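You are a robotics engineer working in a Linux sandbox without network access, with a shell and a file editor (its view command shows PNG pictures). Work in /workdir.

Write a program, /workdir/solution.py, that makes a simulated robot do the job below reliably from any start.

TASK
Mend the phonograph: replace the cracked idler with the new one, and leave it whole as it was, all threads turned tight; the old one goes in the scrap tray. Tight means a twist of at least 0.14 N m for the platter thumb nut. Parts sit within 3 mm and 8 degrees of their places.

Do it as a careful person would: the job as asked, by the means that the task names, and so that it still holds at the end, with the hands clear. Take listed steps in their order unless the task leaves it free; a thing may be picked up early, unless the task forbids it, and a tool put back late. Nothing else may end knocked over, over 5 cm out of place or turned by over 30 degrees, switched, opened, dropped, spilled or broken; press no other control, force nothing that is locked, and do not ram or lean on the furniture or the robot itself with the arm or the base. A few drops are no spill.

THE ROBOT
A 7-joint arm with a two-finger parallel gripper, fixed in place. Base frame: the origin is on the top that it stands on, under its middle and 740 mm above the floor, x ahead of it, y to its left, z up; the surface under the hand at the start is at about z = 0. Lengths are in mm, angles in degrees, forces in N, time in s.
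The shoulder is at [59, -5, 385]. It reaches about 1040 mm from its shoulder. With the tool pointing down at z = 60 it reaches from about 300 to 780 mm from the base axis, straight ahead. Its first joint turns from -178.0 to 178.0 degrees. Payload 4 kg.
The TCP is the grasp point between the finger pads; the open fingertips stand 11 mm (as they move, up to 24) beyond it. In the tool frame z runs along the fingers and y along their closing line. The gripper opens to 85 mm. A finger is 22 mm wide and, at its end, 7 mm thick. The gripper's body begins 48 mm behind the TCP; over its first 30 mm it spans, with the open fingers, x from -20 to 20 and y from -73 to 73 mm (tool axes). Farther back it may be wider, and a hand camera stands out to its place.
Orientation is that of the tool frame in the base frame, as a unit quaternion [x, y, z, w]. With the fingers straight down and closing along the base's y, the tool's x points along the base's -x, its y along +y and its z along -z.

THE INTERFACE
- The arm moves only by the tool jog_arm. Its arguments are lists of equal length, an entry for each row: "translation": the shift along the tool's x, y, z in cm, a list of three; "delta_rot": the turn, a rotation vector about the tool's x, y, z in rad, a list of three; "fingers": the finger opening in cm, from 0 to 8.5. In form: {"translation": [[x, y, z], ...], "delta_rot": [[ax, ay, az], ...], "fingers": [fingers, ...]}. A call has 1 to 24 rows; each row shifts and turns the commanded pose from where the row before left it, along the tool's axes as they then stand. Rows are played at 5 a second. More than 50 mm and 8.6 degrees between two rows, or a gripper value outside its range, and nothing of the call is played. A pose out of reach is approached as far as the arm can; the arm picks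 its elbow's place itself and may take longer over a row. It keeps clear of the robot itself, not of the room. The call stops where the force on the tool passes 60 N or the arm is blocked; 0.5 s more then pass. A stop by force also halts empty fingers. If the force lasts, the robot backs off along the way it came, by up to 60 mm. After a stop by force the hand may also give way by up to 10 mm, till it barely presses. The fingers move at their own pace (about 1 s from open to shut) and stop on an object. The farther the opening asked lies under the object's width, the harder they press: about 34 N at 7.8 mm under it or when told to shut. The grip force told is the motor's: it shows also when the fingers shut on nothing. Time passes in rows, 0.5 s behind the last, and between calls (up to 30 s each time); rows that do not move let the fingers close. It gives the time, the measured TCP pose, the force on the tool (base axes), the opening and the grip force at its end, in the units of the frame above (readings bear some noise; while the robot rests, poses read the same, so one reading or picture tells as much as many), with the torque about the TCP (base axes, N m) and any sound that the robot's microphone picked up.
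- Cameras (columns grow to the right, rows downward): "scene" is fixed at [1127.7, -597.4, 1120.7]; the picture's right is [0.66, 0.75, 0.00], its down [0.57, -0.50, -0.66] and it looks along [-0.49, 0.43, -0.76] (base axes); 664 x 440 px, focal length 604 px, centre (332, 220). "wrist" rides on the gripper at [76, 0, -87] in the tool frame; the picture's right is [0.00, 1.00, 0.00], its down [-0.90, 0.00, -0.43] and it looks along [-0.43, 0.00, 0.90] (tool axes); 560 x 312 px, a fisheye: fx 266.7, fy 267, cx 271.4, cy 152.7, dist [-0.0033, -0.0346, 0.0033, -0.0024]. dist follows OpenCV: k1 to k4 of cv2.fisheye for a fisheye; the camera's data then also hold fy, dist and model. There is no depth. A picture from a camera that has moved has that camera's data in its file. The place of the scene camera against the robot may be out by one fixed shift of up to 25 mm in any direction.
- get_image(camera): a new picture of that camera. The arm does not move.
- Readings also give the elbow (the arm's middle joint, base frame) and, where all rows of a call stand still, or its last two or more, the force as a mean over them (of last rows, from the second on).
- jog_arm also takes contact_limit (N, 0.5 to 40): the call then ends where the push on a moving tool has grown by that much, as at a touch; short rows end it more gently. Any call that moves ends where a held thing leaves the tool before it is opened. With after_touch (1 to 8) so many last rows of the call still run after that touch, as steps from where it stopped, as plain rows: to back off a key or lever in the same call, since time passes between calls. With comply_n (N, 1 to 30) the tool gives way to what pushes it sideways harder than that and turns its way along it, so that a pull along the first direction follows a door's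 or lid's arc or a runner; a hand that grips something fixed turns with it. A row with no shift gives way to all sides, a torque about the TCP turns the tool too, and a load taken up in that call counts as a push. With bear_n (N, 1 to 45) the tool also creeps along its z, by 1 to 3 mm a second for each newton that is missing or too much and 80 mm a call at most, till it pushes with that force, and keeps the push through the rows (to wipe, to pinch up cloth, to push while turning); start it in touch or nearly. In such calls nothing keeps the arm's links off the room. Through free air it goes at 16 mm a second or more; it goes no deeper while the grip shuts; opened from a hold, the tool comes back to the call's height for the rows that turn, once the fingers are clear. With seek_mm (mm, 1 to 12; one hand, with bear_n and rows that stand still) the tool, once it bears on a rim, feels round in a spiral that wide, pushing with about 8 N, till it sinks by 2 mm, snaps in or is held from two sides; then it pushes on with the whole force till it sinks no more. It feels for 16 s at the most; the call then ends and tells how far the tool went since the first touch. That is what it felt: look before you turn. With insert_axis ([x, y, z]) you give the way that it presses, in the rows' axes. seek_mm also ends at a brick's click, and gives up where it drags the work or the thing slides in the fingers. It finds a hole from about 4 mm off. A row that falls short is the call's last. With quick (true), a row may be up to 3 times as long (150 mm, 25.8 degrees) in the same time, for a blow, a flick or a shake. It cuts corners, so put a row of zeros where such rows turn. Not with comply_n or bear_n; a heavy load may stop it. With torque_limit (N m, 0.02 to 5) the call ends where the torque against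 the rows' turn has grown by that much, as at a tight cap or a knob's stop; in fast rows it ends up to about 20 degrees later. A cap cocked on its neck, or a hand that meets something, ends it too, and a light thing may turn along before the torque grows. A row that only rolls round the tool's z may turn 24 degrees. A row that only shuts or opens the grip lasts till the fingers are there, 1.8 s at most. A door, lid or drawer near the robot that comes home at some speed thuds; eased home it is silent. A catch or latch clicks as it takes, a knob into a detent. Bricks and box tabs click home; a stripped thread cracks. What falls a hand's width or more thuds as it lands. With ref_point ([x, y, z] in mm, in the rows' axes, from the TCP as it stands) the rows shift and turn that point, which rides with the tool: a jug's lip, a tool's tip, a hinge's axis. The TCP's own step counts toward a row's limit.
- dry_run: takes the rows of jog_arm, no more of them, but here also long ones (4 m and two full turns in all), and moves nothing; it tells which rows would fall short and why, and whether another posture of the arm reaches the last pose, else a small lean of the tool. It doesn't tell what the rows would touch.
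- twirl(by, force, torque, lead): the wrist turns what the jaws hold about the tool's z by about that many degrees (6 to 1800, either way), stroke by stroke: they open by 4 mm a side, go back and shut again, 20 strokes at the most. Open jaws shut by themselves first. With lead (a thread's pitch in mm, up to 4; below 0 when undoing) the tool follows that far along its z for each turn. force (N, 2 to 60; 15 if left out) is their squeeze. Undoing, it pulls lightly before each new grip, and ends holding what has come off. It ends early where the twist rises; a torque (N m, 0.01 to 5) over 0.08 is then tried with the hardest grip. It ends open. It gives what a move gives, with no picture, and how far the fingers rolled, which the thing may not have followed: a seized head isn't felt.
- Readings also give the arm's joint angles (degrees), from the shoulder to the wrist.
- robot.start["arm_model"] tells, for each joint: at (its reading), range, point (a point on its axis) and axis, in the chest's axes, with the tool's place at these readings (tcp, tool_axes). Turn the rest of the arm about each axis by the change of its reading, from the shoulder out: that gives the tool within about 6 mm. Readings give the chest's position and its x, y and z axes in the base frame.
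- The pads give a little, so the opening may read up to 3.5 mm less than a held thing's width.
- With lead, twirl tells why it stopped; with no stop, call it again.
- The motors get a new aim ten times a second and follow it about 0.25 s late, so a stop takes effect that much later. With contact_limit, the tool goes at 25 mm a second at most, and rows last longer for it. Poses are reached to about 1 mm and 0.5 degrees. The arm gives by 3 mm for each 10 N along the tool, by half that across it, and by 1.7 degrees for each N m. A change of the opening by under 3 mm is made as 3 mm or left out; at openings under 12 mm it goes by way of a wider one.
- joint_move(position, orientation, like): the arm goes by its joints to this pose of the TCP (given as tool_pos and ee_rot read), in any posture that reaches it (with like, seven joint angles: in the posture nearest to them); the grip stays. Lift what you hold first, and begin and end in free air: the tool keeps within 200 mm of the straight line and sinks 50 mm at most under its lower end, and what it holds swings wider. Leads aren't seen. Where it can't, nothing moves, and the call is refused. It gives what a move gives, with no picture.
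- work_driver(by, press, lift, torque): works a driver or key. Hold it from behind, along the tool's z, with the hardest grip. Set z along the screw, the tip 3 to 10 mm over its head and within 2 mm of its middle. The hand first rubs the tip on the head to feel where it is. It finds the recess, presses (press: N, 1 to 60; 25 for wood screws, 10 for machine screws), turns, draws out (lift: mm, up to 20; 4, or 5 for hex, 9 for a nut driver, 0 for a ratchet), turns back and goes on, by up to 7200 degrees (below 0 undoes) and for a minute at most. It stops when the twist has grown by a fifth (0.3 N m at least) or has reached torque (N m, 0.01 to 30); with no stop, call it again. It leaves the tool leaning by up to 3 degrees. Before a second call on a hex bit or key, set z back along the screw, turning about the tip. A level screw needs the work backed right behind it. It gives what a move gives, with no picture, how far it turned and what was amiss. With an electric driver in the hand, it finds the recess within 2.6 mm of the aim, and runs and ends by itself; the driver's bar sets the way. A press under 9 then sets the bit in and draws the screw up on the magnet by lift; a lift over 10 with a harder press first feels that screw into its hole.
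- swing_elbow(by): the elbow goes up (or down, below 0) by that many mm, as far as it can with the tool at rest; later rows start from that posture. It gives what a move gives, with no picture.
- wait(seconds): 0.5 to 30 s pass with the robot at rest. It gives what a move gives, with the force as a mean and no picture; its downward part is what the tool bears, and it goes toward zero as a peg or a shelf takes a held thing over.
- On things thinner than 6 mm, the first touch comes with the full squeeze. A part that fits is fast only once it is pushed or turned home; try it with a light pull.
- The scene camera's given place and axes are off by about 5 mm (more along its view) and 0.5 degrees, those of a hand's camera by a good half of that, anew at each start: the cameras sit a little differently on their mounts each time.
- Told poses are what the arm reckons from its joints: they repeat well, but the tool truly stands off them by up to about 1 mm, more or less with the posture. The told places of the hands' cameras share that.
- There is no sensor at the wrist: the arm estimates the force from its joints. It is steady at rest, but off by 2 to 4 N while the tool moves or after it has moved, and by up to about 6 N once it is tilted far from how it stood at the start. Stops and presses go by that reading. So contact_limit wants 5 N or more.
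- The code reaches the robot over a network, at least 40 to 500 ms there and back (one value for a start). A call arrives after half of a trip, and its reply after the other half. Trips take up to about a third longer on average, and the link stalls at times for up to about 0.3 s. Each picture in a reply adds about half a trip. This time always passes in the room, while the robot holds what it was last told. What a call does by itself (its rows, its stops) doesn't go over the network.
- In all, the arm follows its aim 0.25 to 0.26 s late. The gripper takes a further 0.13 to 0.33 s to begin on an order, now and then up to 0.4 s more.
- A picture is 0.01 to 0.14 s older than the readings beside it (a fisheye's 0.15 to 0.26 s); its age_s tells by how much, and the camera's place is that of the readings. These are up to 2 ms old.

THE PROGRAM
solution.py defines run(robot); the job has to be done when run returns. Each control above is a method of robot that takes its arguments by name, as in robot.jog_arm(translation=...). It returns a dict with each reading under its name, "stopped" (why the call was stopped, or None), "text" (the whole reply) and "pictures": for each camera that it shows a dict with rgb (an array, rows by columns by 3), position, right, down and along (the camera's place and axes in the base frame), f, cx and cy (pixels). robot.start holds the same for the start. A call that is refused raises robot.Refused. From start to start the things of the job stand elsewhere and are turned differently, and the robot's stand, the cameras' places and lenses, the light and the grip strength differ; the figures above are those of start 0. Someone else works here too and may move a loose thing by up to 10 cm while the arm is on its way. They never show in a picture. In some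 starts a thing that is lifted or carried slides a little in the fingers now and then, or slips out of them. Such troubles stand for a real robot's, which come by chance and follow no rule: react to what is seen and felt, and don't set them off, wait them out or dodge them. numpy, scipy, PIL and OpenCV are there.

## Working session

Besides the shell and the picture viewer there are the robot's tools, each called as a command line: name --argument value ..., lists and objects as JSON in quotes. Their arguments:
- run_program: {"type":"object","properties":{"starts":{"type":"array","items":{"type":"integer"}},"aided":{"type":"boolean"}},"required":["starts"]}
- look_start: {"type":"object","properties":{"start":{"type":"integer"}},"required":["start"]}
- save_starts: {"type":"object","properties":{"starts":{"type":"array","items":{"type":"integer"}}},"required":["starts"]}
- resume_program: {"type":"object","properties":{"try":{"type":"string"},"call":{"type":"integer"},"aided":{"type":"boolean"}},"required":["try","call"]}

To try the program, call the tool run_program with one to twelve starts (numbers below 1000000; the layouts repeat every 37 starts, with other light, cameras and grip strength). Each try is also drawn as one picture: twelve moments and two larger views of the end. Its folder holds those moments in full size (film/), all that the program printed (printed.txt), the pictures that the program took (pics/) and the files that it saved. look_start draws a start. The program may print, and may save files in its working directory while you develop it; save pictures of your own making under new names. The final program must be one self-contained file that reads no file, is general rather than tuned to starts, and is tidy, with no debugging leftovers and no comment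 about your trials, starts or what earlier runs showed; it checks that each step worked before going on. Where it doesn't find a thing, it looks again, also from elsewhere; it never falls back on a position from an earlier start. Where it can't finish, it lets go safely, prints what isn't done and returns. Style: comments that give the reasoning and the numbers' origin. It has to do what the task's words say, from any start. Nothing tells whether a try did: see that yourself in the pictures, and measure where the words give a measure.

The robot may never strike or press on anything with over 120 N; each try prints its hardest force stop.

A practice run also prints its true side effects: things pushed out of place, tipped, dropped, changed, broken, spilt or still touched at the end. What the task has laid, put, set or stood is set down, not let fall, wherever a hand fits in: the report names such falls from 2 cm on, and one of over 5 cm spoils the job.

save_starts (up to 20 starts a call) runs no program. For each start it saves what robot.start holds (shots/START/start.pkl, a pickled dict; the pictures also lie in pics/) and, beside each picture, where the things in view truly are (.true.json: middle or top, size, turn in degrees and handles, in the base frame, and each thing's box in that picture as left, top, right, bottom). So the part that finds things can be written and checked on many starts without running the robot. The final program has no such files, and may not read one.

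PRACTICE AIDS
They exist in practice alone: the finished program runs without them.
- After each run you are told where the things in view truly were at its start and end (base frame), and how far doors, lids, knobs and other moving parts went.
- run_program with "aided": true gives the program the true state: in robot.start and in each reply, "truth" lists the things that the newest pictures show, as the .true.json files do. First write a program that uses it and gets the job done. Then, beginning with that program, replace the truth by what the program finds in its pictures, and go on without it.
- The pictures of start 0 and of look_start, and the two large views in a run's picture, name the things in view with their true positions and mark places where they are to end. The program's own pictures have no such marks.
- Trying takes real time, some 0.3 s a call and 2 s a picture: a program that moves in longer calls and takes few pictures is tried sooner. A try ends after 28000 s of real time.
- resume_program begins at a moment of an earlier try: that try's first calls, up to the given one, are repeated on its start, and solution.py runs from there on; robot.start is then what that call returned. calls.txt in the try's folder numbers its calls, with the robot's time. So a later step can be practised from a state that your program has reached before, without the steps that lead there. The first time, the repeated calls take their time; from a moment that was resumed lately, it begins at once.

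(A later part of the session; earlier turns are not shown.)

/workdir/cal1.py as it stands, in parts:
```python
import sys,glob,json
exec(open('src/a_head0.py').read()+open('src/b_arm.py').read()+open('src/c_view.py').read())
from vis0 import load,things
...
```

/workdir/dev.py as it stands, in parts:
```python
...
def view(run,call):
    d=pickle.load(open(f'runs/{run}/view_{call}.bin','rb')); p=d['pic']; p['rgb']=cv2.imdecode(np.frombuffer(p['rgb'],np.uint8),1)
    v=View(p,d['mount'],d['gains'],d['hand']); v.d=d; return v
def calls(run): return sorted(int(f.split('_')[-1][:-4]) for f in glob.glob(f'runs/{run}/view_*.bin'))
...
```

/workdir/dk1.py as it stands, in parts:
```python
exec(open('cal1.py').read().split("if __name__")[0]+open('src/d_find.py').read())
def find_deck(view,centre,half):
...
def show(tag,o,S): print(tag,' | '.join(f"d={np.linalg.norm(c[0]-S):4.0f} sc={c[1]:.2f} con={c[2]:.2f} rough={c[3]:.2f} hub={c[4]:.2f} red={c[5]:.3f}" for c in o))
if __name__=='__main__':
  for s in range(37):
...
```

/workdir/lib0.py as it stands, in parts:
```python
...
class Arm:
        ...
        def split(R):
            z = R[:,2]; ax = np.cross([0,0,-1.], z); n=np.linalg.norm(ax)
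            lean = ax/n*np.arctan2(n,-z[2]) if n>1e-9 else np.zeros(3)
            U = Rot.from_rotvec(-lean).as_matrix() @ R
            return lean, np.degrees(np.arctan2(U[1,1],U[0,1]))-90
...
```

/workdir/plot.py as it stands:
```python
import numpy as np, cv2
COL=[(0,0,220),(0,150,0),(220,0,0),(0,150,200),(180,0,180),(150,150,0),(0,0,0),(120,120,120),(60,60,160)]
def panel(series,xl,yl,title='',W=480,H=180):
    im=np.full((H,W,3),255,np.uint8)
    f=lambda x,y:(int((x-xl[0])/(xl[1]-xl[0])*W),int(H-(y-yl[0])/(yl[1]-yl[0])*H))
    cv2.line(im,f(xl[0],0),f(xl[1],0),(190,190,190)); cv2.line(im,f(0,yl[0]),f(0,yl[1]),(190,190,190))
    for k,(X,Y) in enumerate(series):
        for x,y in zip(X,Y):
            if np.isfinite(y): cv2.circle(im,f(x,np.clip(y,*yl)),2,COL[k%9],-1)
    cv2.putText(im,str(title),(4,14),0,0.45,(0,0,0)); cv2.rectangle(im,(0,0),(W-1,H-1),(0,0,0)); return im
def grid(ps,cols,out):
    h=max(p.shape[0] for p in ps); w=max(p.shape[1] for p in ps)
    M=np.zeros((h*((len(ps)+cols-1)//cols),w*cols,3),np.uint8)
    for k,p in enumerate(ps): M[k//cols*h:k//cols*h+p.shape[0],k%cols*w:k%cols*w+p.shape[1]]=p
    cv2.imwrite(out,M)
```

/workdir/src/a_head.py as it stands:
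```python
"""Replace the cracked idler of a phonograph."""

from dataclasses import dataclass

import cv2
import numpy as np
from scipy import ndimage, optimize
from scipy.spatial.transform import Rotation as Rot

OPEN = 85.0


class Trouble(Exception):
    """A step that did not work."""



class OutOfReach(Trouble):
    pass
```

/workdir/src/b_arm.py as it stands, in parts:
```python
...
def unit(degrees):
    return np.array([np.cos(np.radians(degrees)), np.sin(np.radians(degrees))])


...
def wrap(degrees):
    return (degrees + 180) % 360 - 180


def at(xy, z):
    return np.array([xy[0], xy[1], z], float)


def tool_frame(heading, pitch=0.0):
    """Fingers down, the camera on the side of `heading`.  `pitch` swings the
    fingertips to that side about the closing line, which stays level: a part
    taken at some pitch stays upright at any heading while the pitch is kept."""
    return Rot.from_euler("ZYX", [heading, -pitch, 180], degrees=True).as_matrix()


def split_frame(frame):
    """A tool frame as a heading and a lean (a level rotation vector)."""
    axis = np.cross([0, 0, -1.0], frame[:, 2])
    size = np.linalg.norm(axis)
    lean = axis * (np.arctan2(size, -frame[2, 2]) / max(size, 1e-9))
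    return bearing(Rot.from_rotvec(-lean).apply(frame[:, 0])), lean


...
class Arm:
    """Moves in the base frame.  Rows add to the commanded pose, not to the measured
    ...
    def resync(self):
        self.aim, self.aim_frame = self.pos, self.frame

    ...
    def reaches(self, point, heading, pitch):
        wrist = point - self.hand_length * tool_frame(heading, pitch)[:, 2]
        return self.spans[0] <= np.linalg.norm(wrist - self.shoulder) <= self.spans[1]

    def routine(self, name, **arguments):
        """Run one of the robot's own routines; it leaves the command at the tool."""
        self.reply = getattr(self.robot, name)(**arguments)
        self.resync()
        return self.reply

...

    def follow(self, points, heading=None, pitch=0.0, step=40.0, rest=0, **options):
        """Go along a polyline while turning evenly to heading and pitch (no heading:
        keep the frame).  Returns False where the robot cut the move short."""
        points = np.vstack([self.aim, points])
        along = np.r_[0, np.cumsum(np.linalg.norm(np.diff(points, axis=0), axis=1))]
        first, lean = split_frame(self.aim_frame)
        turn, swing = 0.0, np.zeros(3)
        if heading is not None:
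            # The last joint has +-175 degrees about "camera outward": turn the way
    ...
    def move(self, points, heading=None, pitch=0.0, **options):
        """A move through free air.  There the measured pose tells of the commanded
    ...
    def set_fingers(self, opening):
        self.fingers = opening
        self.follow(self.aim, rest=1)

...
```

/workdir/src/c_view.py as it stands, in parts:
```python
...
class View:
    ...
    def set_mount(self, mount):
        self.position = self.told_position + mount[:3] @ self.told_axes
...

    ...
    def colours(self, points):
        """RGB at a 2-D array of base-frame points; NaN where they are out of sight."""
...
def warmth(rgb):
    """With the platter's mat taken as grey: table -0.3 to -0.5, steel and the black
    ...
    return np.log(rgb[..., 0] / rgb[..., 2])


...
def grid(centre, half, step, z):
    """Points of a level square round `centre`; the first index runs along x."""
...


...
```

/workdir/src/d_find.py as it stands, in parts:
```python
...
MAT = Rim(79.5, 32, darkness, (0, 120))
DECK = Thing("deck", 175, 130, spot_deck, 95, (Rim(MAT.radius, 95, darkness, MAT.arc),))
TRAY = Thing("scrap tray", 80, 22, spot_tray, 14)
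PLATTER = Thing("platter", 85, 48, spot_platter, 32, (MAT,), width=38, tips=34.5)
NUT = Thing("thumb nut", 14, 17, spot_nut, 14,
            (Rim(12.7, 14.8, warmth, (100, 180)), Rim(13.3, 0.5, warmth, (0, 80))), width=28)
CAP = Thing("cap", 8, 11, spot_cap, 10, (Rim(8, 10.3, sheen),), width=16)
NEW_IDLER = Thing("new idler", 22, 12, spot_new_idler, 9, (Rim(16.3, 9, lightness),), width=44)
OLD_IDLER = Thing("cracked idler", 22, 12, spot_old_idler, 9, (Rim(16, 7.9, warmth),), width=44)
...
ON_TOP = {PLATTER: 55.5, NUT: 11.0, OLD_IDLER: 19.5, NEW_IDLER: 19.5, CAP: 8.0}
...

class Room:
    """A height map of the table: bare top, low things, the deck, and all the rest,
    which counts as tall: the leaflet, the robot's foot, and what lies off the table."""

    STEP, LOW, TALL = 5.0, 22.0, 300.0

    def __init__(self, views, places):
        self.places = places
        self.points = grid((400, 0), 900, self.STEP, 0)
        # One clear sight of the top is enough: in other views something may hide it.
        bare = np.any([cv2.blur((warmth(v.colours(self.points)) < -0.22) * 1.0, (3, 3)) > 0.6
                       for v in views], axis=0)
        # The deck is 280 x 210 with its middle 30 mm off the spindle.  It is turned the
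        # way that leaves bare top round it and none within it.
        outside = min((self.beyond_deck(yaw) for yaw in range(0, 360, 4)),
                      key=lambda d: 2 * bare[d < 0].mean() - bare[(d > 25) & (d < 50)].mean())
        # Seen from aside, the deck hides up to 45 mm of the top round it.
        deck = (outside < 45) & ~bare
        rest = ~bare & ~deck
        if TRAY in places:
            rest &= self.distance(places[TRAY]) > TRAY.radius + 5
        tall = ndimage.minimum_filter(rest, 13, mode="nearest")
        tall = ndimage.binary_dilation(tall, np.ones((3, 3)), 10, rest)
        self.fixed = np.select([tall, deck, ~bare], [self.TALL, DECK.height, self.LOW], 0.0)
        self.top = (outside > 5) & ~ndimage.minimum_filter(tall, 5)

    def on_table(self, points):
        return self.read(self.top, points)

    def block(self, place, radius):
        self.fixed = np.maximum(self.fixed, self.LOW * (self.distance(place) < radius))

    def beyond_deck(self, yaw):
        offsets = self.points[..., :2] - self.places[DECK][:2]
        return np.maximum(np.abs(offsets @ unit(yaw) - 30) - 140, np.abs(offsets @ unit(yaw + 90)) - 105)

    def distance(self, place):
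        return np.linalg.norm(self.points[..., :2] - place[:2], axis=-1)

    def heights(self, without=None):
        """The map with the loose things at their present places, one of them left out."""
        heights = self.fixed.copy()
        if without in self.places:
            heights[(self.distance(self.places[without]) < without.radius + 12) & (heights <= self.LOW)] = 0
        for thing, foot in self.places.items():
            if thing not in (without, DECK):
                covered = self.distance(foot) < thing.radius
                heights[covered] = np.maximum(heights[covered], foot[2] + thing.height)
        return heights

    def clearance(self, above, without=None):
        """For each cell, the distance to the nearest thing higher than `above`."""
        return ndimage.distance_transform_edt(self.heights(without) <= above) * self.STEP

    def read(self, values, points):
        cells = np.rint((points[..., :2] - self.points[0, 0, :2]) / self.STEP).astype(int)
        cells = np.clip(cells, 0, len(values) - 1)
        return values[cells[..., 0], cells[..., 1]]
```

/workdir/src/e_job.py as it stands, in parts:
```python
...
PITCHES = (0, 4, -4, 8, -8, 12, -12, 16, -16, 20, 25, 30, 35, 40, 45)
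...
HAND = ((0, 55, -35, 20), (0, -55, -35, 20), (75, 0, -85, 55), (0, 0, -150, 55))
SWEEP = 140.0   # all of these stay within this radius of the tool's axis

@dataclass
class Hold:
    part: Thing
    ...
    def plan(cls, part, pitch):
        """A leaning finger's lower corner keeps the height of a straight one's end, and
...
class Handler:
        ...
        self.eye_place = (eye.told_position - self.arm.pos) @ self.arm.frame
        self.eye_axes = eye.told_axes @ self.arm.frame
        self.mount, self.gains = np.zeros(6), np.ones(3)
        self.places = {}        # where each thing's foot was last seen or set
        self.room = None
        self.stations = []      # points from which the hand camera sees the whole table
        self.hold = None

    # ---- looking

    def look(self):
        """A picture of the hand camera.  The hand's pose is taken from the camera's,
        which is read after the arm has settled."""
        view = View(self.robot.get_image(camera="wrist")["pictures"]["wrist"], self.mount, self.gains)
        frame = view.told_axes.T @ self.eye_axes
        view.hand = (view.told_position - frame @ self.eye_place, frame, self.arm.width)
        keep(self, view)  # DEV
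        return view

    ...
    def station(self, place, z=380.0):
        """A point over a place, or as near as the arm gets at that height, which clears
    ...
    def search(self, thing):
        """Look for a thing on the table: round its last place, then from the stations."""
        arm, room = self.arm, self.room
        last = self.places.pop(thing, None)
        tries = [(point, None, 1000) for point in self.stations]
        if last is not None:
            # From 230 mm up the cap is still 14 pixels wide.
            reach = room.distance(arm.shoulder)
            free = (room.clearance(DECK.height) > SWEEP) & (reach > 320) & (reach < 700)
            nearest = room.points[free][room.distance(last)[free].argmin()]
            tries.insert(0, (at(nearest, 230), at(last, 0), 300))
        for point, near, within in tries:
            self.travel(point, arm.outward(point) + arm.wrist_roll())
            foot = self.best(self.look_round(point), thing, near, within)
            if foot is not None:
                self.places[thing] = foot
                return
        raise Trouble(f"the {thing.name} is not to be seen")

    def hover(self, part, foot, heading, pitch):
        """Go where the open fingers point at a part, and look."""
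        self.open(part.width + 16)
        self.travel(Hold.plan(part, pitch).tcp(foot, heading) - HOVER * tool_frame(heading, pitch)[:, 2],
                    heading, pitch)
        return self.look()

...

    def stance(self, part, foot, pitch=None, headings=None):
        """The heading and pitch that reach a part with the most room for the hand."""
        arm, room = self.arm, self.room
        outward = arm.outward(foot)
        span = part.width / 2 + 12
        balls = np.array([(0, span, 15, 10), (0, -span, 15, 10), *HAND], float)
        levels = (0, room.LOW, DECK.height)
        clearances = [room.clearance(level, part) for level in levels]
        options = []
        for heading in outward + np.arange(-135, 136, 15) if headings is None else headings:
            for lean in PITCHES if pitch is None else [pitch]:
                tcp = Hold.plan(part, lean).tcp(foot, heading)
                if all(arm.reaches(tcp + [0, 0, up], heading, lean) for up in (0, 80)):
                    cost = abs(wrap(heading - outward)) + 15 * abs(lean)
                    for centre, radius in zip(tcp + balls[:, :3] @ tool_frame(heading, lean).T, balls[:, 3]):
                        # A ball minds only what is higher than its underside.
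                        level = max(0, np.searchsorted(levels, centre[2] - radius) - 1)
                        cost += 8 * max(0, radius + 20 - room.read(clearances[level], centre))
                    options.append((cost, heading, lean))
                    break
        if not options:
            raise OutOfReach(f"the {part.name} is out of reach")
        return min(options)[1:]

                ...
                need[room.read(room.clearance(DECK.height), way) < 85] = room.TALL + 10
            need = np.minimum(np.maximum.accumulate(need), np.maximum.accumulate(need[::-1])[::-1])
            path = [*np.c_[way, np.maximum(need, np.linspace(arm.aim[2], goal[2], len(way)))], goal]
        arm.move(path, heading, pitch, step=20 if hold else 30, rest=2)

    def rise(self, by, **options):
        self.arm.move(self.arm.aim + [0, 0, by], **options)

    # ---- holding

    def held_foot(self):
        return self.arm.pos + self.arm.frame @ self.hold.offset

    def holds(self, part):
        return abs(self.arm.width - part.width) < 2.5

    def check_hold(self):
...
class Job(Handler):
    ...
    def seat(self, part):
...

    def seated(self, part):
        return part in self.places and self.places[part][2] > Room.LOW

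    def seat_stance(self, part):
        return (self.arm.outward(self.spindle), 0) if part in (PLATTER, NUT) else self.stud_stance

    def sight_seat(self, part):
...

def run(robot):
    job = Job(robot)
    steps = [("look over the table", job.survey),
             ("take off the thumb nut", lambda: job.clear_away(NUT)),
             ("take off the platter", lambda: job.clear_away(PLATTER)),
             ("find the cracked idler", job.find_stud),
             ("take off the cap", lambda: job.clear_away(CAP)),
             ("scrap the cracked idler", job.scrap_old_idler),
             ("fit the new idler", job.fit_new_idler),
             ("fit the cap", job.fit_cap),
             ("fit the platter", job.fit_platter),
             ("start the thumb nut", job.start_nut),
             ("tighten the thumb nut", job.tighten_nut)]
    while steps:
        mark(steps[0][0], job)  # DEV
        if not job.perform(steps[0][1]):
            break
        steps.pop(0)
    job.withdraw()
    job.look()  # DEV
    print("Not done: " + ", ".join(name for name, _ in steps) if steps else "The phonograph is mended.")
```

View /workdir/v/a.png

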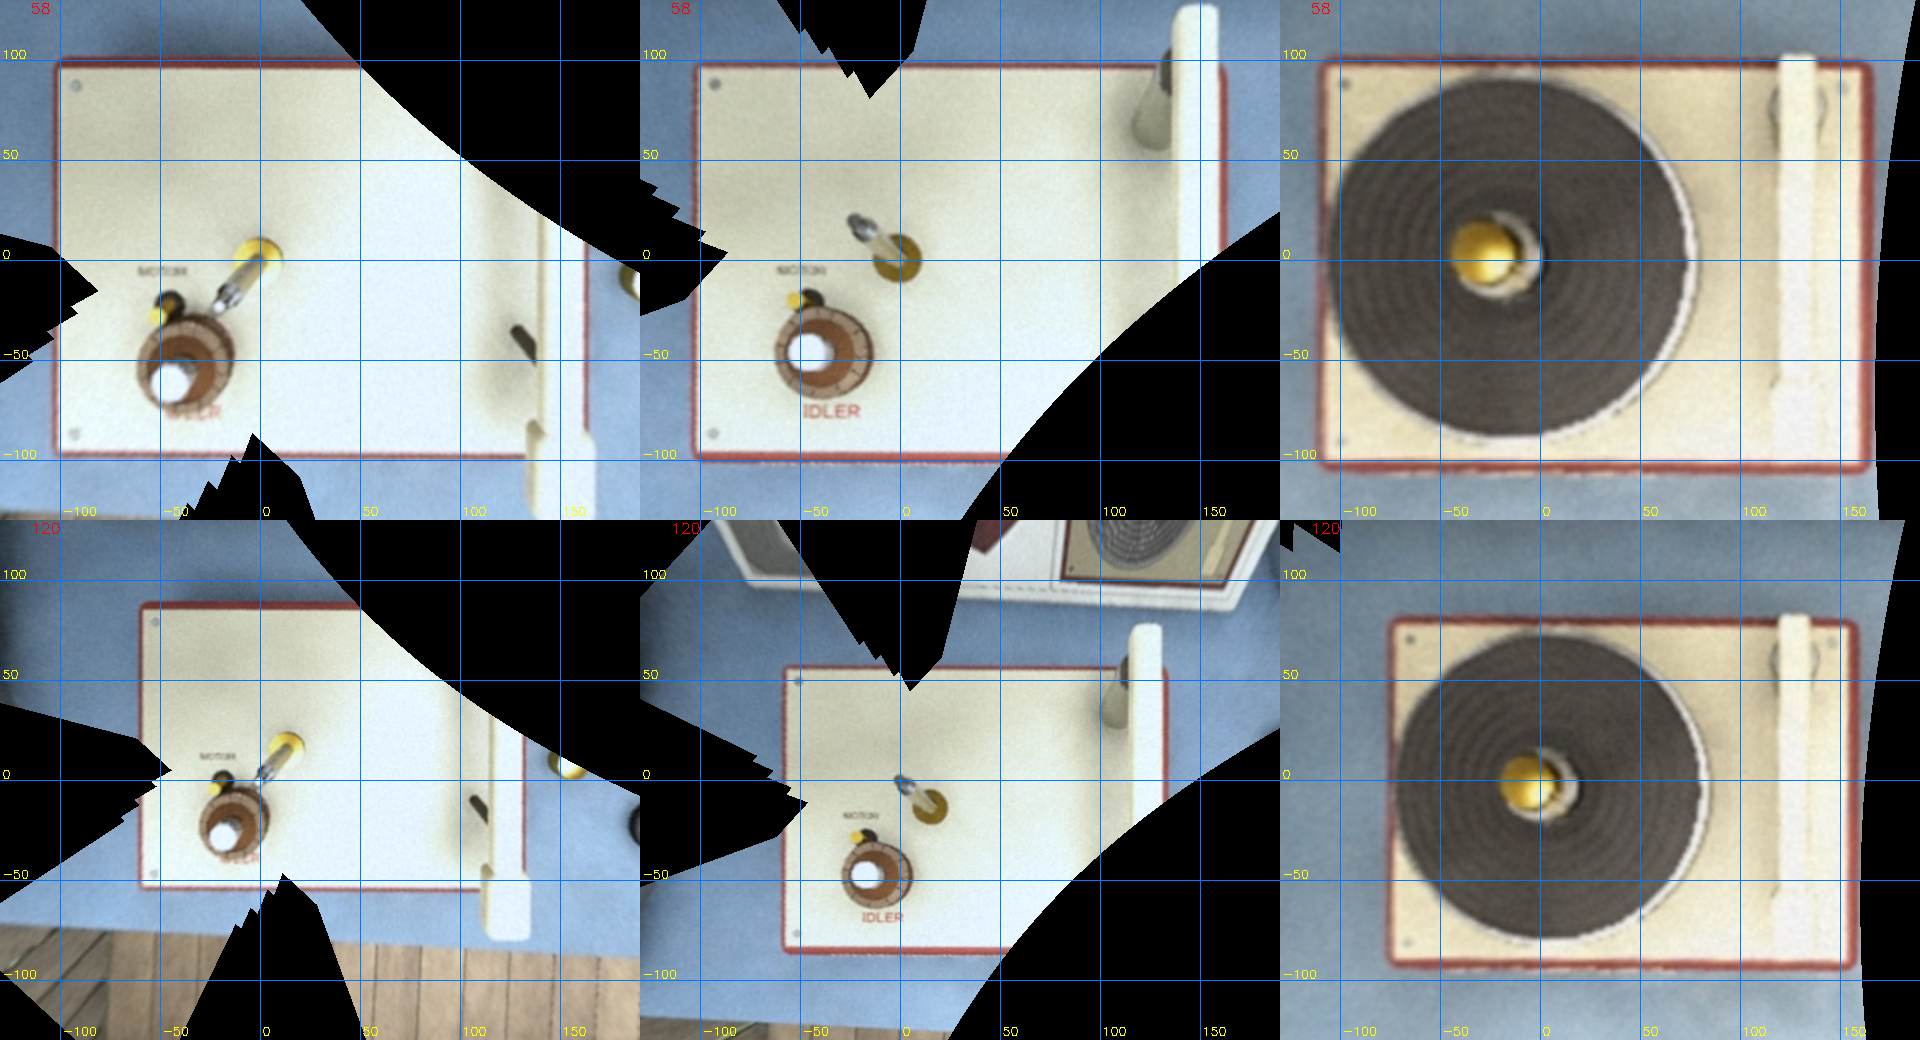

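```bash
cd /workdir && cp -r src src_022 && python - <<'E'
p='src/d_find.py'; s=open(p).read()
i=s.index('class Room:')
s=s[:i]+'''class Room:
    """A height map of the table: bare top, low things, the deck, and all the rest,
    which counts as tall: the leaflet, the robot's stand, and what lies off the table."""

    STEP, LOW, PLATE, TALL = 5.0, 22.0, 58.0, 300.0
    # The deck as boxes in mm from the spindle, x towards the tonearm (middle, half sizes,
    # top): its case, the motor's shaft with the idler's stud, the spindle, the tonearm.
    BOXES = (((30, 0), (138, 106), PLATE), ((-40, -35), (12, 20), 83),
             ((0, 0), (6, 6), 119), ((126, 0), (18, 90), 122))

    def __init__(self, views, places):
        self.places = places
        self.points = grid((400, 0), 900, self.STEP, 0)
        # One clear sight of the top is enough: in other views something may hide it.
        bare = np.any([cv2.blur((warmth(v.colours(self.points)) < -0.22) * 1.0, (3, 3)) > 0.6
                       for v in views], axis=0)

        def misfit(yaw):
            """The deck is turned the way that leaves bare top round it and none within it."""
            outside = self.beyond(self.BOXES[0], yaw)
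            return 2 * bare[outside < 0].mean() - bare[(outside > 15) & (outside < 40)].mean()

        self.yaw = min(range(0, 360, 2), key=misfit)
        outside = self.beyond(self.BOXES[0], self.yaw)
        # Seen from aside, the deck hides up to 45 mm of the top round it.
        rest = ~bare & (outside > 45)
        if TRAY in places:
            rest &= self.distance(places[TRAY]) > TRAY.radius + 5
        tall = ndimage.minimum_filter(rest, 13, mode="nearest")
        tall = ndimage.binary_dilation(tall, np.ones((3, 3)), 10, rest)
        self.fixed = np.select([tall, ~bare], [self.TALL, self.LOW], 0.0)
        for box in self.BOXES:
            self.fixed[self.beyond(box, self.yaw) < 0] = box[2]
        self.top = (outside > 0) & ~ndimage.minimum_filter(tall, 5)
        self.leeway = ndimage.distance_transform_edt(~tall) * self.STEP

    def beyond(self, box, yaw):
        offsets = (self.points[..., :2] - self.places[DECK][:2]) @ np.c_[unit(yaw), unit(yaw + 90)]
        return np.max(np.abs(offsets - box[0]) - box[1], axis=-1)

    def distance(self, place):
        return np.linalg.norm(self.points[..., :2] - place[:2], axis=-1)

    def read(self, values, points):
        cells = np.rint((points[..., :2] - self.points[0, 0, :2]) / self.STEP).astype(int)
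        cells = np.clip(cells, 0, len(values) - 1)
        return values[cells[..., 0], cells[..., 1]]

    def on_table(self, points):
        return self.read(self.top, points)

    def block(self, place, radius):
        self.fixed = np.maximum(self.fixed, self.LOW * (self.distance(place) < radius))

    def heights(self, without=None):
        """The map with the loose things at their present places, one of them left out."""
        heights = self.fixed.copy()
        if without in self.places:
            heights[(self.distance(self.places[without]) < without.radius + 12) & (heights <= self.LOW)] = 0
        for thing, foot in self.places.items():
            if thing not in (without, DECK):
                distance = self.distance(foot)
                tops = np.where((thing is PLATTER) & (distance > PLATTER.width / 2 + 3), MAT.height, thing.height)
                heights = np.maximum(heights, (foot[2] + tops) * (distance < thing.radius))
        return heights

    def highest(self, heights, radius):
        """For each cell, the highest thing on the table within that distance."""
        cells = 2 * int(radius / self.STEP + 0.5) + 1
        return cv2.dilate(np.where(heights < self.TALL, heights, 0),
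                          cv2.getStructuringElement(cv2.MORPH_ELLIPSE, (cells, cells)))
'''
open(p,'w').write(s)

p='src/b_arm.py'; s=open(p).read()
i=s.index('    def routine('); j=s.index('    def follow(')
s=s[:i]+'''    def twisted(self):
        """Close to the base the wrist stands straight, and may come out of that turned
        over; the last joint's range then no longer lies round "camera outward"."""
        return abs(self.reply["joint angles"][4]) > 90

    def unfold(self, point, heading):
        """Go by the joints into the plain posture: elbow up, in the plane of the reach."""
        azimuth = self.outward(point)
        self.reply = self.robot.joint_move(
            position=point.tolist(), orientation=Rot.from_matrix(tool_frame(heading)).as_quat().tolist(),
            like=[azimuth, 25, 0, 95, 0, 60, wrap(heading - azimuth)])
        self.resync()

'''+s[j:]
open(p,'w').write(s)

p='src/e_job.py'; s=open(p).read()
i=s.index('    def stance('); j=s.index('    # ---- holding')
s=s[:i]+'''    def stance(self, part, foot, pitch=None, headings=None, axis=UP):
        """The heading and pitch that reach a part with the most room for the hand.  The
        pitch counts from the part's axis, which has to lean along the heading."""
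        arm, room = self.arm, self.room
        outward = arm.outward(foot)
        span = part.width / 2 + 12
        balls = np.array([(0, span, 15, 10), (0, -span, 15, 10), *HAND], float)
        heights = room.heights(part)
        near = (room.distance(foot) < 220) & (heights > foot[2] + part.tips + 2)
        columns = np.r_[np.c_[room.points[near][:, :2], heights[near]], [[0, 0, 0]]]
        options = []
        for heading in outward + np.arange(-135, 136, 15) if headings is None else headings:
            for lean in PITCHES if pitch is None else [pitch]:
                tool_pitch = lean + tilt(axis, heading)
                frame = tool_frame(heading, tool_pitch)
                tcp = foot - frame @ Hold.plan(part, lean).offset
                if all(arm.reaches(tcp + up * UP, heading, tool_pitch) for up in (0, 80)):
                    gaps = (tcp + balls[:, :3] @ frame.T)[:, None] - columns
                    gaps[..., 2] = np.maximum(gaps[..., 2], 0)
                    gaps = np.linalg.norm(gaps, axis=-1).min(1) - balls[:, 3]
                    cost = (abs(wrap(heading - outward)) + 15 * abs(lean) + 30 * abs(tilt(axis, heading + 90))
                            + np.sum(np.maximum(20 - gaps, 0) ** 2))
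                    options.append((cost, heading, lean))
                    break
        if not options:
            raise OutOfReach(f"the {part.name} is out of reach")
        return min(options)[1:]

    def parking(self, part, near, pitches):
        """Bare table near a place, with room for the hand, in reach at these pitches.
        The robot's stand and mast lie behind x = 200; nearer than 340 the wrist is straight."""
        arm, room = self.arm, self.room
        free = ndimage.distance_transform_edt(room.heights(part) == 0) * room.STEP
        reach = room.distance(arm.shoulder)
        cost = (room.distance(near) + 5 * np.maximum(part.radius + 65 - free, 0)
                + 3 * np.maximum(SWEEP + 10 - room.leeway, 0) + 10 * np.maximum(340 - reach, 0))
        usable = (free > part.radius + 15) & (reach > 275) & (reach < 780) & (room.points[..., 0] > 200)
        if part is NUT and self.seated(PLATTER):
            # The platter is hardest to find room for, so its place is kept free.
            cost += 5 * np.maximum(PLATTER.radius + 80 - room.distance(self.parking(PLATTER, near, [0])), 0)
        for foot in room.points[usable][np.argsort(cost[usable])]:
            poses = [(Hold.plan(part, p).tcp(foot, heading), heading, p)
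                     for p in pitches for heading in [arm.outward(foot) + 135 * (p < 0)]]
            if all(arm.reaches(tcp + up * UP, *rest) for tcp, *rest in poses for up in (0, 130)):
                return foot
        raise Trouble(f"there is no room for the {part.name}")

    def route(self, start, goal, under):
        """A way with one bend: off tall things, within the arm's ring of reach, and
        rather round what is `under` than over it."""
        room, shoulder = self.room, self.arm.shoulder[:2]
        bends = grid((start + goal) / 2, 240, 20, 0).reshape(-1, 1, 3)[..., :2]
        shares = np.linspace(0, 1, 60)[:, None]
        ways = np.concatenate([start + shares * (bends - start), bends + shares * (goal - bends)], 1)
        reach = np.linalg.norm(ways - shoulder, axis=-1)
        ends = reach[0, [0, -1]]
        tight = (np.maximum(SWEEP - room.read(room.leeway, ways), 0) / 20) ** 2
        beyond = np.maximum(min(300, *ends) - reach, 0) + np.maximum(reach - max(680, *ends), 0)
        steps = np.linalg.norm(np.diff(ways, axis=1), axis=-1)
        cost = (steps * (1 + tight + beyond + room.read(under, ways) / 40)[:, 1:]).sum(1)
        return ways[np.argmin(cost + 0.01 * np.ptp(steps, axis=1))]

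    # ---- moving

    def open(self, opening):
        if self.arm.fingers != opening:
            self.arm.set_fingers(opening)

    def travel(self, goal, heading, pitch=0.0):
        """Go to a pose over the table, no higher than what lies on the way demands."""
        arm, room, hold = self.arm, self.room, self.hold
        path = [goal]
        if np.linalg.norm((goal - arm.aim)[:2]) > 25:
            heights = room.heights(hold and hold.part)
            # A load passes 14 mm over things and bare fingers 25, with 20 mm to spare
            # sideways.  The links and the camera are wider, but ride higher.
            radius, drop = (hold.part.radius, hold.offset[2] + 14) if hold else (45, 50)
            under = room.highest(heights, radius + 20)
            way = self.route(arm.aim[:2], goal[:2], under * bool(hold))
            lean = max(np.radians(abs(pitch)), np.linalg.norm(split_frame(arm.aim_frame)[1]))
            need = np.max([room.read(under, way) + drop + 10 * lean,
                           room.read(room.highest(heights, 90), way) + 5 + 50 * lean,
                           room.read(room.highest(heights, SWEEP), way) - 20 + 110 * lean], axis=0)
            if max(arm.aim[2], goal[2]) > room.TALL:
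                need[room.read(room.leeway, way) < 85] = room.TALL + 10
            # Rise once and sink once; rows cut corners, so each step is widened by one row.
            need = np.minimum(np.maximum.accumulate(need), np.maximum.accumulate(need[::-1])[::-1])
            floor = min(arm.aim[2], goal[2]) if hold else np.linspace(arm.aim[2], goal[2], len(way))
            path = [*np.c_[way, np.maximum(need, floor)], goal]
        arm.move(path, heading, pitch, step=15 if hold else 30, rest=2)

    def rise(self, by, **options):
        self.arm.move(self.arm.aim + by * UP, **options)

    def untwist(self):
        """Set a turned-over wrist right, high over the table: the hand swings wide."""
        arm = self.arm
        if arm.twisted():
            point = self.station(self.places[DECK])
            self.travel(point, split_frame(arm.aim_frame)[0] + wrap(arm.outward(point) - arm.outward(arm.aim)))
            if arm.twisted():
                arm.unfold(point, arm.outward(point))

'''+s[j:]
s=s.replace('''        self.open(part.width + 16)
        self.travel(Hold.plan''','''        self.open(part.width + 16)
        self.untwist()
        self.travel(Hold.plan''')
s=s.replace("room.clearance(DECK.height) > SWEEP","room.leeway > SWEEP")
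s=s.replace('''    def seated(self, part):
        return part in self.places and self.places[part][2] > Room.LOW

''','')
s=s.replace('''    # ---- looking

''','''    def seated(self, part):
        return part in self.places and self.places[part][2] > Room.LOW

    # ---- looking

''')
s=s.replace('''@dataclass
class Hold:''','''def tilt(axis, heading):
    """The pitch at which the fingers lie along an axis, seen across that heading."""
    return -float(np.degrees(np.arctan2(axis[:2] @ unit(heading), axis[2])))


@dataclass
class Hold:''')
open(p,'w').write(s)
p='src/a_head.py'; s=open(p).read()
s=s.replace("OPEN = 85.0\n","OPEN = 85.0\nUP = np.array([0, 0, 1.0])\n").replace('"""A step that did not work."""\n\n\n\n','"""A step that did not work."""\n\n\n').replace("    pass\n","    \"\"\"No stance of the arm gets at a part.\"\"\"\n\n")
open(p,'w').write(s)
E
cat > plan.py <<'E'
from dev import *
exec(open('src/e_job.py').read().replace('def run(robot)','def run_(robot)'))
import zlib
log=keep=mark=dump_room=lambda *a:None
def job_of(run):
    first=sorted(int(f.split('_')[-1][:-4]) for f in glob.glob(f'runs/{run}/state_*.bin'))[1]
    d=pickle.loads(zlib.decompress(open(f'runs/{run}/state_{first}.bin','rb').read()))
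    T={t.name:t for t in globals().values() if isinstance(t,Thing)}
    job=Job.__new__(Job); job.__dict__.update(d); job.arm=Arm.__new__(Arm); job.arm.__dict__.update(d['arm'])
    job.places={T[n]:p for n,p in d['places'].items()}; job.hold=None
    vs=[view(run,c) for c in calls(run) if c<=first]; vs=vs[:5]+vs[-5:]
    for v in vs: v.gains=job.gains; v.set_mount(job.mount)
    job.room=Room(vs,job.places); return job,vs
def sim(run):
    job,vs=job_of(run); room=job.room; arm=job.arm; paths=[]
    ty=[x['yaw'] if 'yaw' in x else x for x in vs[0].d['truth'] if 'deck' in x['name']][0]
    def mv(path,*a,**k): paths.append(np.vstack([arm.aim,path])); arm.aim=np.array(path[-1])
    arm.move=mv; arm.aim_frame=tool_frame(0)
    job.stud=job.spindle+np.c_[unit(room.yaw),unit(room.yaw+90)]@[-33.8,-47.5]
    def go(part,to=None):
        job.hold=Hold.plan(part,0); src=job.seat(part)+UP*(ON_TOP[part]+12); arm.aim=job.hold.tcp(src,0)
        foot=job.parking(part,src,[0]) if to is None else to
        st=job.stance(part,at(foot,0)); job.travel(job.hold.tcp(at(foot,25),0),0); job.places[part]=at(foot,0); return np.round(foot[:2]),int(np.linalg.norm((foot-arm.shoulder)[:2])),int(wrap(st[0]-arm.outward(foot))),st[1]
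    out=[go(NUT),go(PLATTER)]; job.places[OLD_IDLER]=job.seat(OLD_IDLER); out+=[go(CAP),go(OLD_IDLER,job.places[TRAY])]
    job.hold=Hold.plan(NEW_IDLER,0); arm.aim=job.hold.tcp(job.places[NEW_IDLER]+25*UP,0); job.travel(job.hold.tcp(job.seat(NEW_IDLER)+27*UP,0),0)
    print(run,'yaw',room.yaw,ty,[(o[1],o[2],o[3]) for o in out])
    H=room.heights(); im=cv2.applyColorMap((np.sqrt(H/300)*255).astype(np.uint8),cv2.COLORMAP_JET); im=cv2.resize(im,None,fx=2,fy=2,interpolation=0)
    for p in paths: cv2.polylines(im,[np.rint((p[:,1::-1]-room.points[0,0,1::-1])/2.5).astype(np.int32)],False,(255,255,255),1)
    im=np.ascontiguousarray(im[::-1,::-1][130:560,60:540]); cv2.putText(im,run,(3,13),0,.5,(255,255,255)); return im
if __name__=='__main__': mont([sim(os.path.basename(r)) for r in sys.argv[1:]],4,'v/a.png')
E
python plan.py runs/022_*
```

```text
022_start11 yaw 6 4.0 [(528, 0, 0), (338, 0, 0), (514, 0, 0), (646, -30, 0)]
022_start12 yaw 42 41.0 [(340, -15, 0), (606, 0, 0), (500, -30, 0), (705, -15, 0)]
022_start13 yaw 356 -3.0 [(648, 0, 0), (338, 0, 0), (363, -105, 0), (771, 0, 12)]Traceback (most recent call last):
  File "/workdir/plan.py", line 30, in <module>
    if __name__=='__main__': mont([sim(os.path.basename(r)) for r in sys.argv[1:]],4,'v/a.png')
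                                   ~~~^^^^^^^^^^^^^^^^^^^^^
  File "/workdir/plan.py", line 24, in sim
    out=[go(NUT),go(PLATTER)]; job.places[OLD_IDLER]=job.seat(OLD_IDLER); out+=[go(CAP),go(OLD_IDLER,job.places[TRAY])]
         ~~^^^^^
  File "/workdir/plan.py", line 22, in go
    foot=job.parking(part,src,[0]) if to is None else to
         ~~~~~~~~~~~^^^^^^^^^^^^^^
  File "<string>", line 188, in parking
  File "<string>", line 194, in parking
dev.Trouble: there is no room for the platter
```

View /workdir/v/a.png

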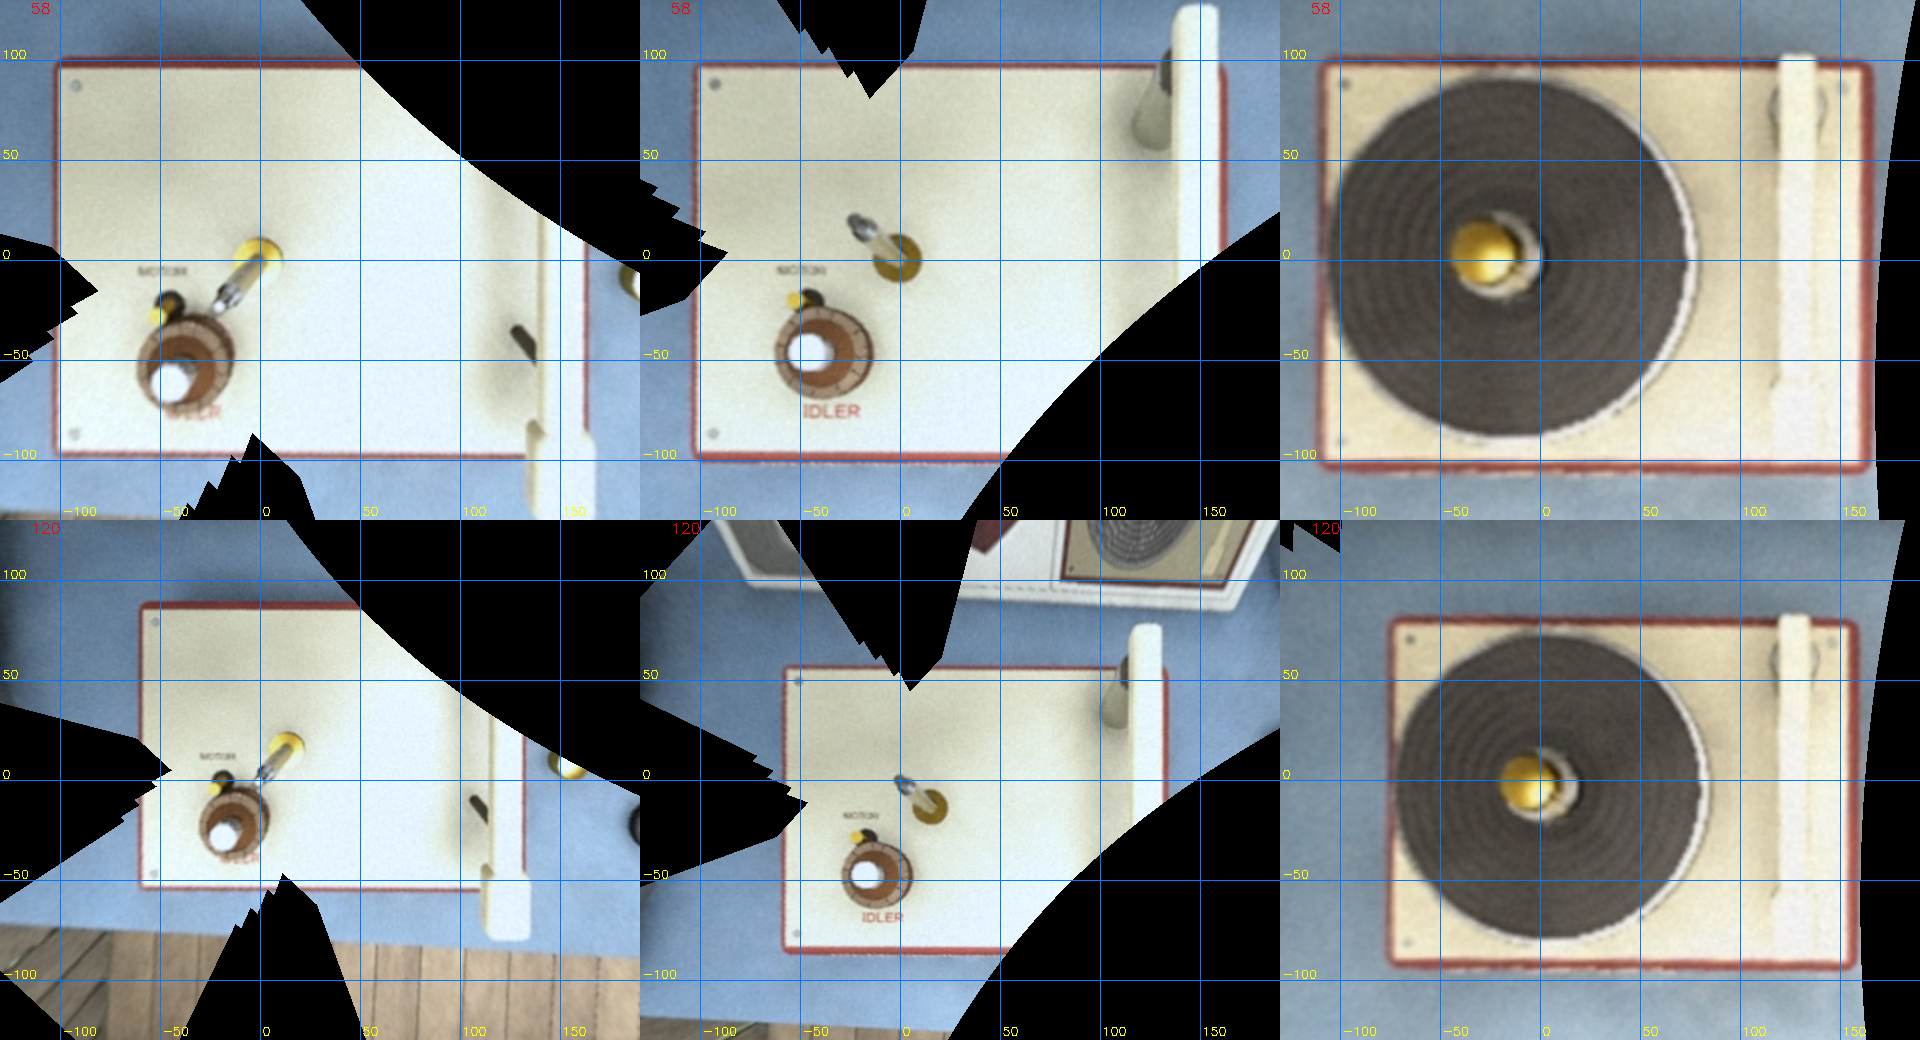

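```bash
cd /workdir && python - <<'E'
s=open('plan.py').read()
s=s.replace("    out=[go(NUT),go(PLATTER)]; job.places[OLD_IDLER]=job.seat(OLD_IDLER); out+=[go(CAP),go(OLD_IDLER,job.places[TRAY])]\n","    try: out=[go(NUT),go(PLATTER)]; job.places[OLD_IDLER]=job.seat(OLD_IDLER); out+=[go(CAP),go(OLD_IDLER,job.places[TRAY])]\n    except Trouble as t: print(t); out=[]\n")
s=s.replace("    im=np.ascontiguousarray(","    for rr in (340,745): cv2.circle(im,(360,int((60+500)/2.5)),int(rr/2.5),(0,0,0),1)\n    im=np.ascontiguousarray(")
open('plan.py','w').write(s)
E
python plan.py runs/022_*
```

```text
022_start11 yaw 6 4.0 [(528, 0, 0), (338, 0, 0), (514, 0, 0), (646, -30, 0)]
022_start12 yaw 42 41.0 [(340, -15, 0), (606, 0, 0), (500, -30, 0), (705, -15, 0)]
022_start13 yaw 356 -3.0 [(648, 0, 0), (338, 0, 0), (363, -105, 0), (771, 0, 12)]
there is no room for the platter
022_start14 yaw 46 45.0 []
022_start2 yaw 328 -32.0 [(520, 0, 0), (342, 0, 0), (585, 0, 0), (644, 0, 0)]
022_start31 yaw 356 -5.0 [(552, 0, 0), (710, 0, 0), (521, -15, 0), (604, 30, 0)]
022_start4 yaw 2 3.0 [(525, 0, 0), (711, 0, 0), (515, 0, 0), (649, -45, 0)]
there is no room for the platter
022_start5 yaw 32 33.0 []
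022_start6 yaw 350 -11.0 [(540, 0, 0), (645, 0, 0), (552, 0, 0), (742, 15, 8)]
022_start7 yaw 16 18.0 [(628, 0, 0), (338, 0, 0), (550, 15, 0), (656, 45, 0)]
022_start8 yaw 22 21.0 [(649, 0, 0), (336, 30, 0), (607, 0, 0), (796, 0, 16)]
022_start9 yaw 34 33.0 [(565, 0, 0), (713, 0, 0), (553, -15, 0), (659, -15, 0)]
```

View /workdir/v/a.png

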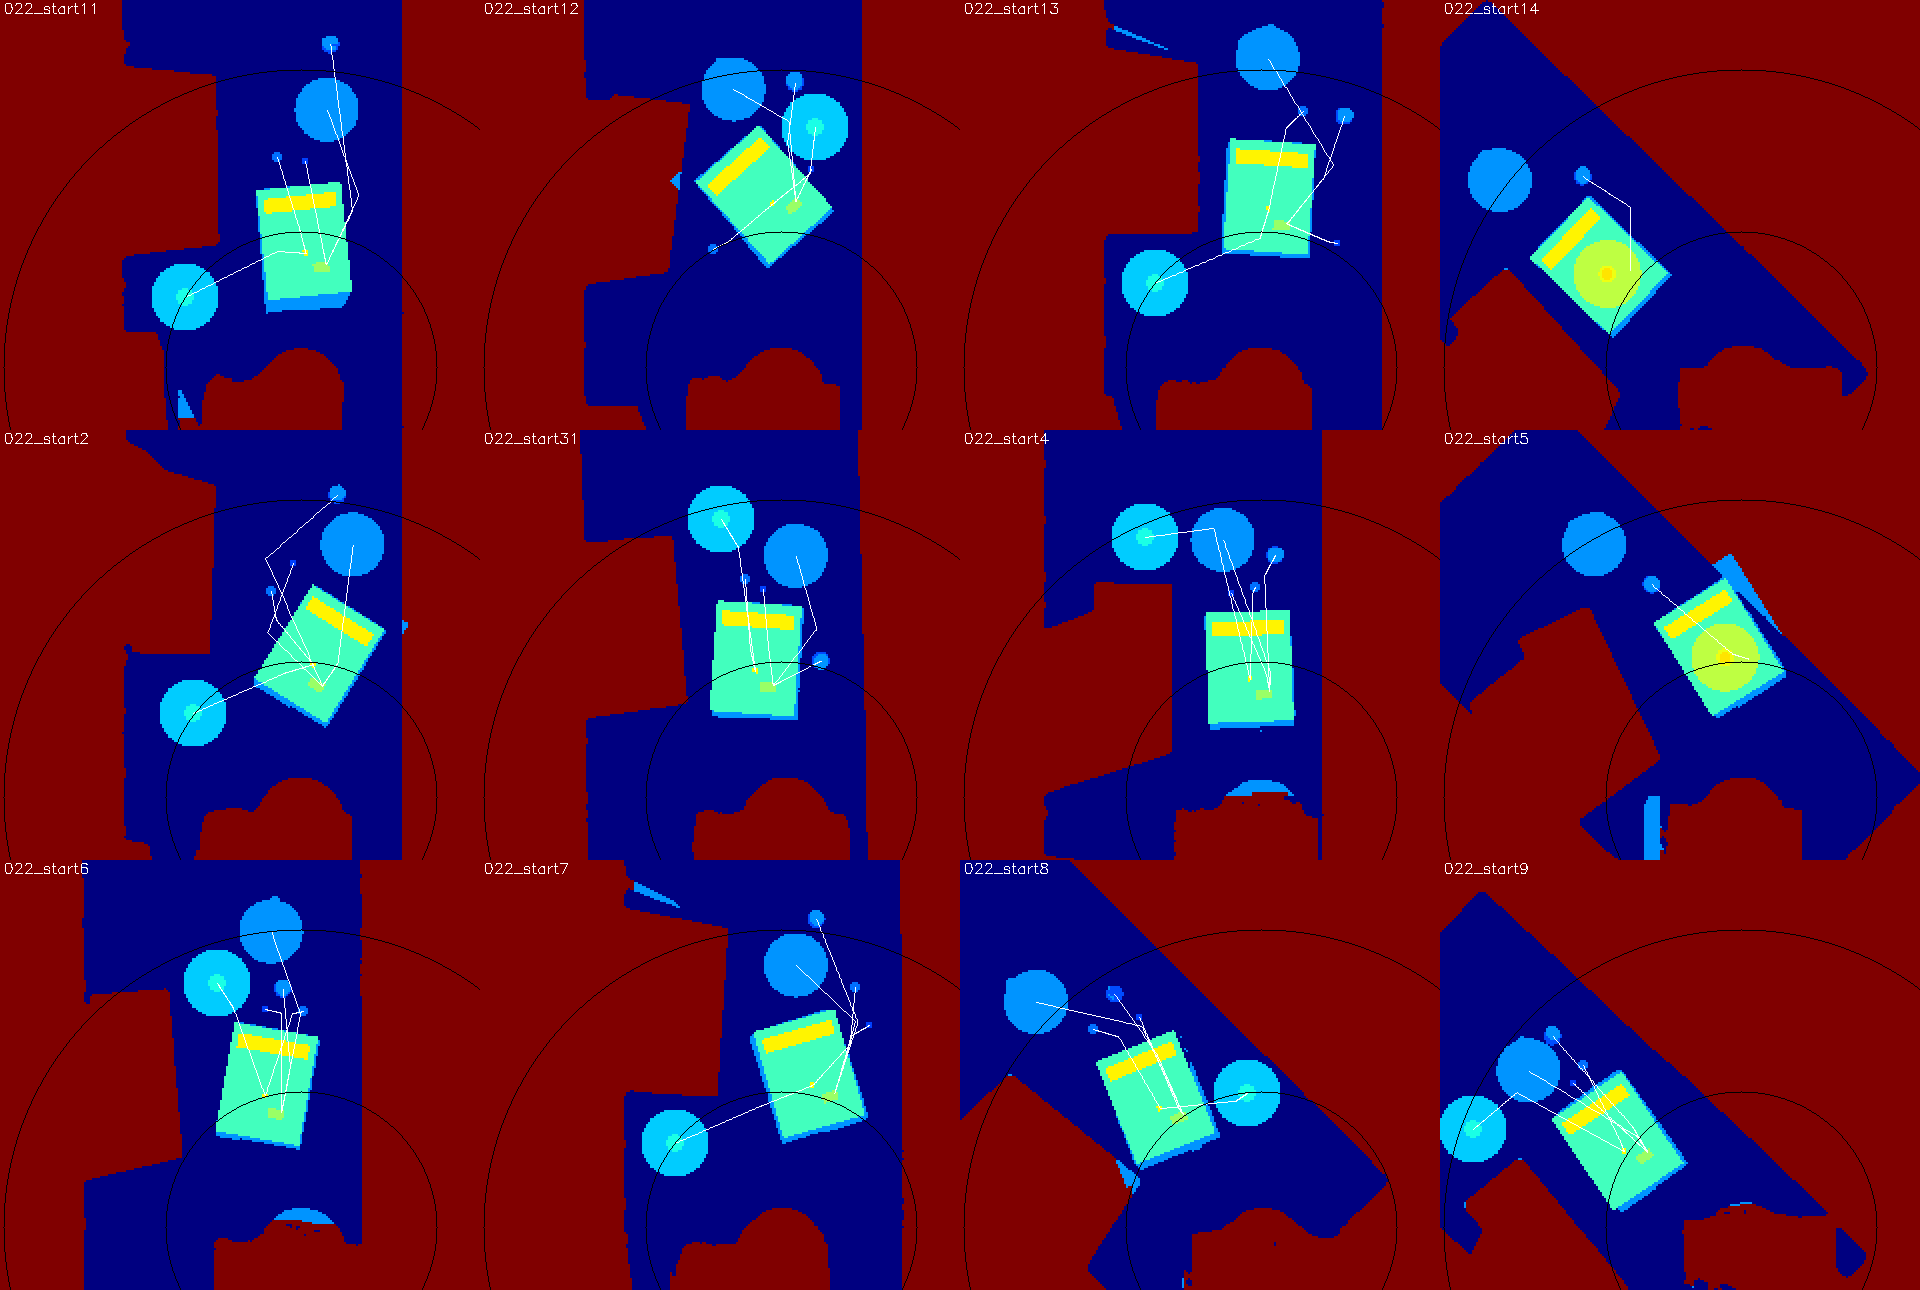

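```bash
cd /workdir && python - <<'E'
p='src/e_job.py'; s=open(p).read()
i=s.index('    def parking('); j=s.index('    def route(')
s=s[:i]+'''    def parking(self, part, near, pitches):
        """Bare table near a place, with room for the hand, in reach at these pitches and
        by a way that is wide enough.  Nearer than 340 mm the wrist stands straight."""
        arm, room = self.arm, self.room
        free = ndimage.distance_transform_edt(room.heights(part) == 0) * room.STEP
        reach = room.distance(arm.shoulder)
        cost = (room.distance(near) + 5 * np.maximum(part.radius + 65 - free, 0)
                + 3 * np.maximum(SWEEP + 10 - room.leeway, 0) + 10 * np.maximum(340 - reach, 0))
        # The robot's mast stands behind its shoulder.
        usable = (free > part.radius + 12) & (reach > 275) & (reach < 780) & (room.points[..., 0] > 80)
        if part is NUT and self.seated(PLATTER):
            # The platter is hardest to find room for, so its place is kept free.
            kept = self.parking(PLATTER, self.places[PLATTER], [0])
            cost += 10 * np.maximum(PLATTER.radius + 80 - room.distance(kept), 0)
        width = min(part.radius + 15, room.read(room.leeway, near))
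        for foot in room.points[usable][np.argsort(cost[usable])]:
            poses = [(Hold.plan(part, p).tcp(foot, heading), heading, p)
                     for p in pitches for heading in [arm.outward(foot) + 135 * (p < 0)]]
            if (all(arm.reaches(tcp + up * UP, *rest) for tcp, *rest in poses for up in (0, 130))
                    and room.read(room.leeway, self.route(near[:2], foot[:2])).min() >= width):
                return foot
        raise Trouble(f"there is no room for the {part.name}")

'''+s[j:]
s=s.replace("def route(self, start, goal, under):","def route(self, start, goal, under=None):")
s=s.replace('''        cost = (steps * (1 + tight + beyond + room.read(under, ways) / 40)[:, 1:]).sum(1)
''','''        over = 0 if under is None else room.read(under, ways) / 40
        cost = (steps * (1 + tight + beyond + over)[:, 1:]).sum(1)
''').replace("under * bool(hold))","under if hold else None)")
open(p,'w').write(s)
E
python plan.py runs/022_start{14,5,6,9}
```

```text
there is no room for the platter
022_start14 yaw 46 45.0 []
there is no room for the platter
022_start5 yaw 32 33.0 []
022_start6 yaw 350 -11.0 [(540, 0, 0), (634, 0, 0), (545, -15, 0), (742, 15, 8)]
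022_start9 yaw 34 33.0 [(565, 0, 0), (713, 0, 0), (553, -15, 0), (659, -15, 0)]
```

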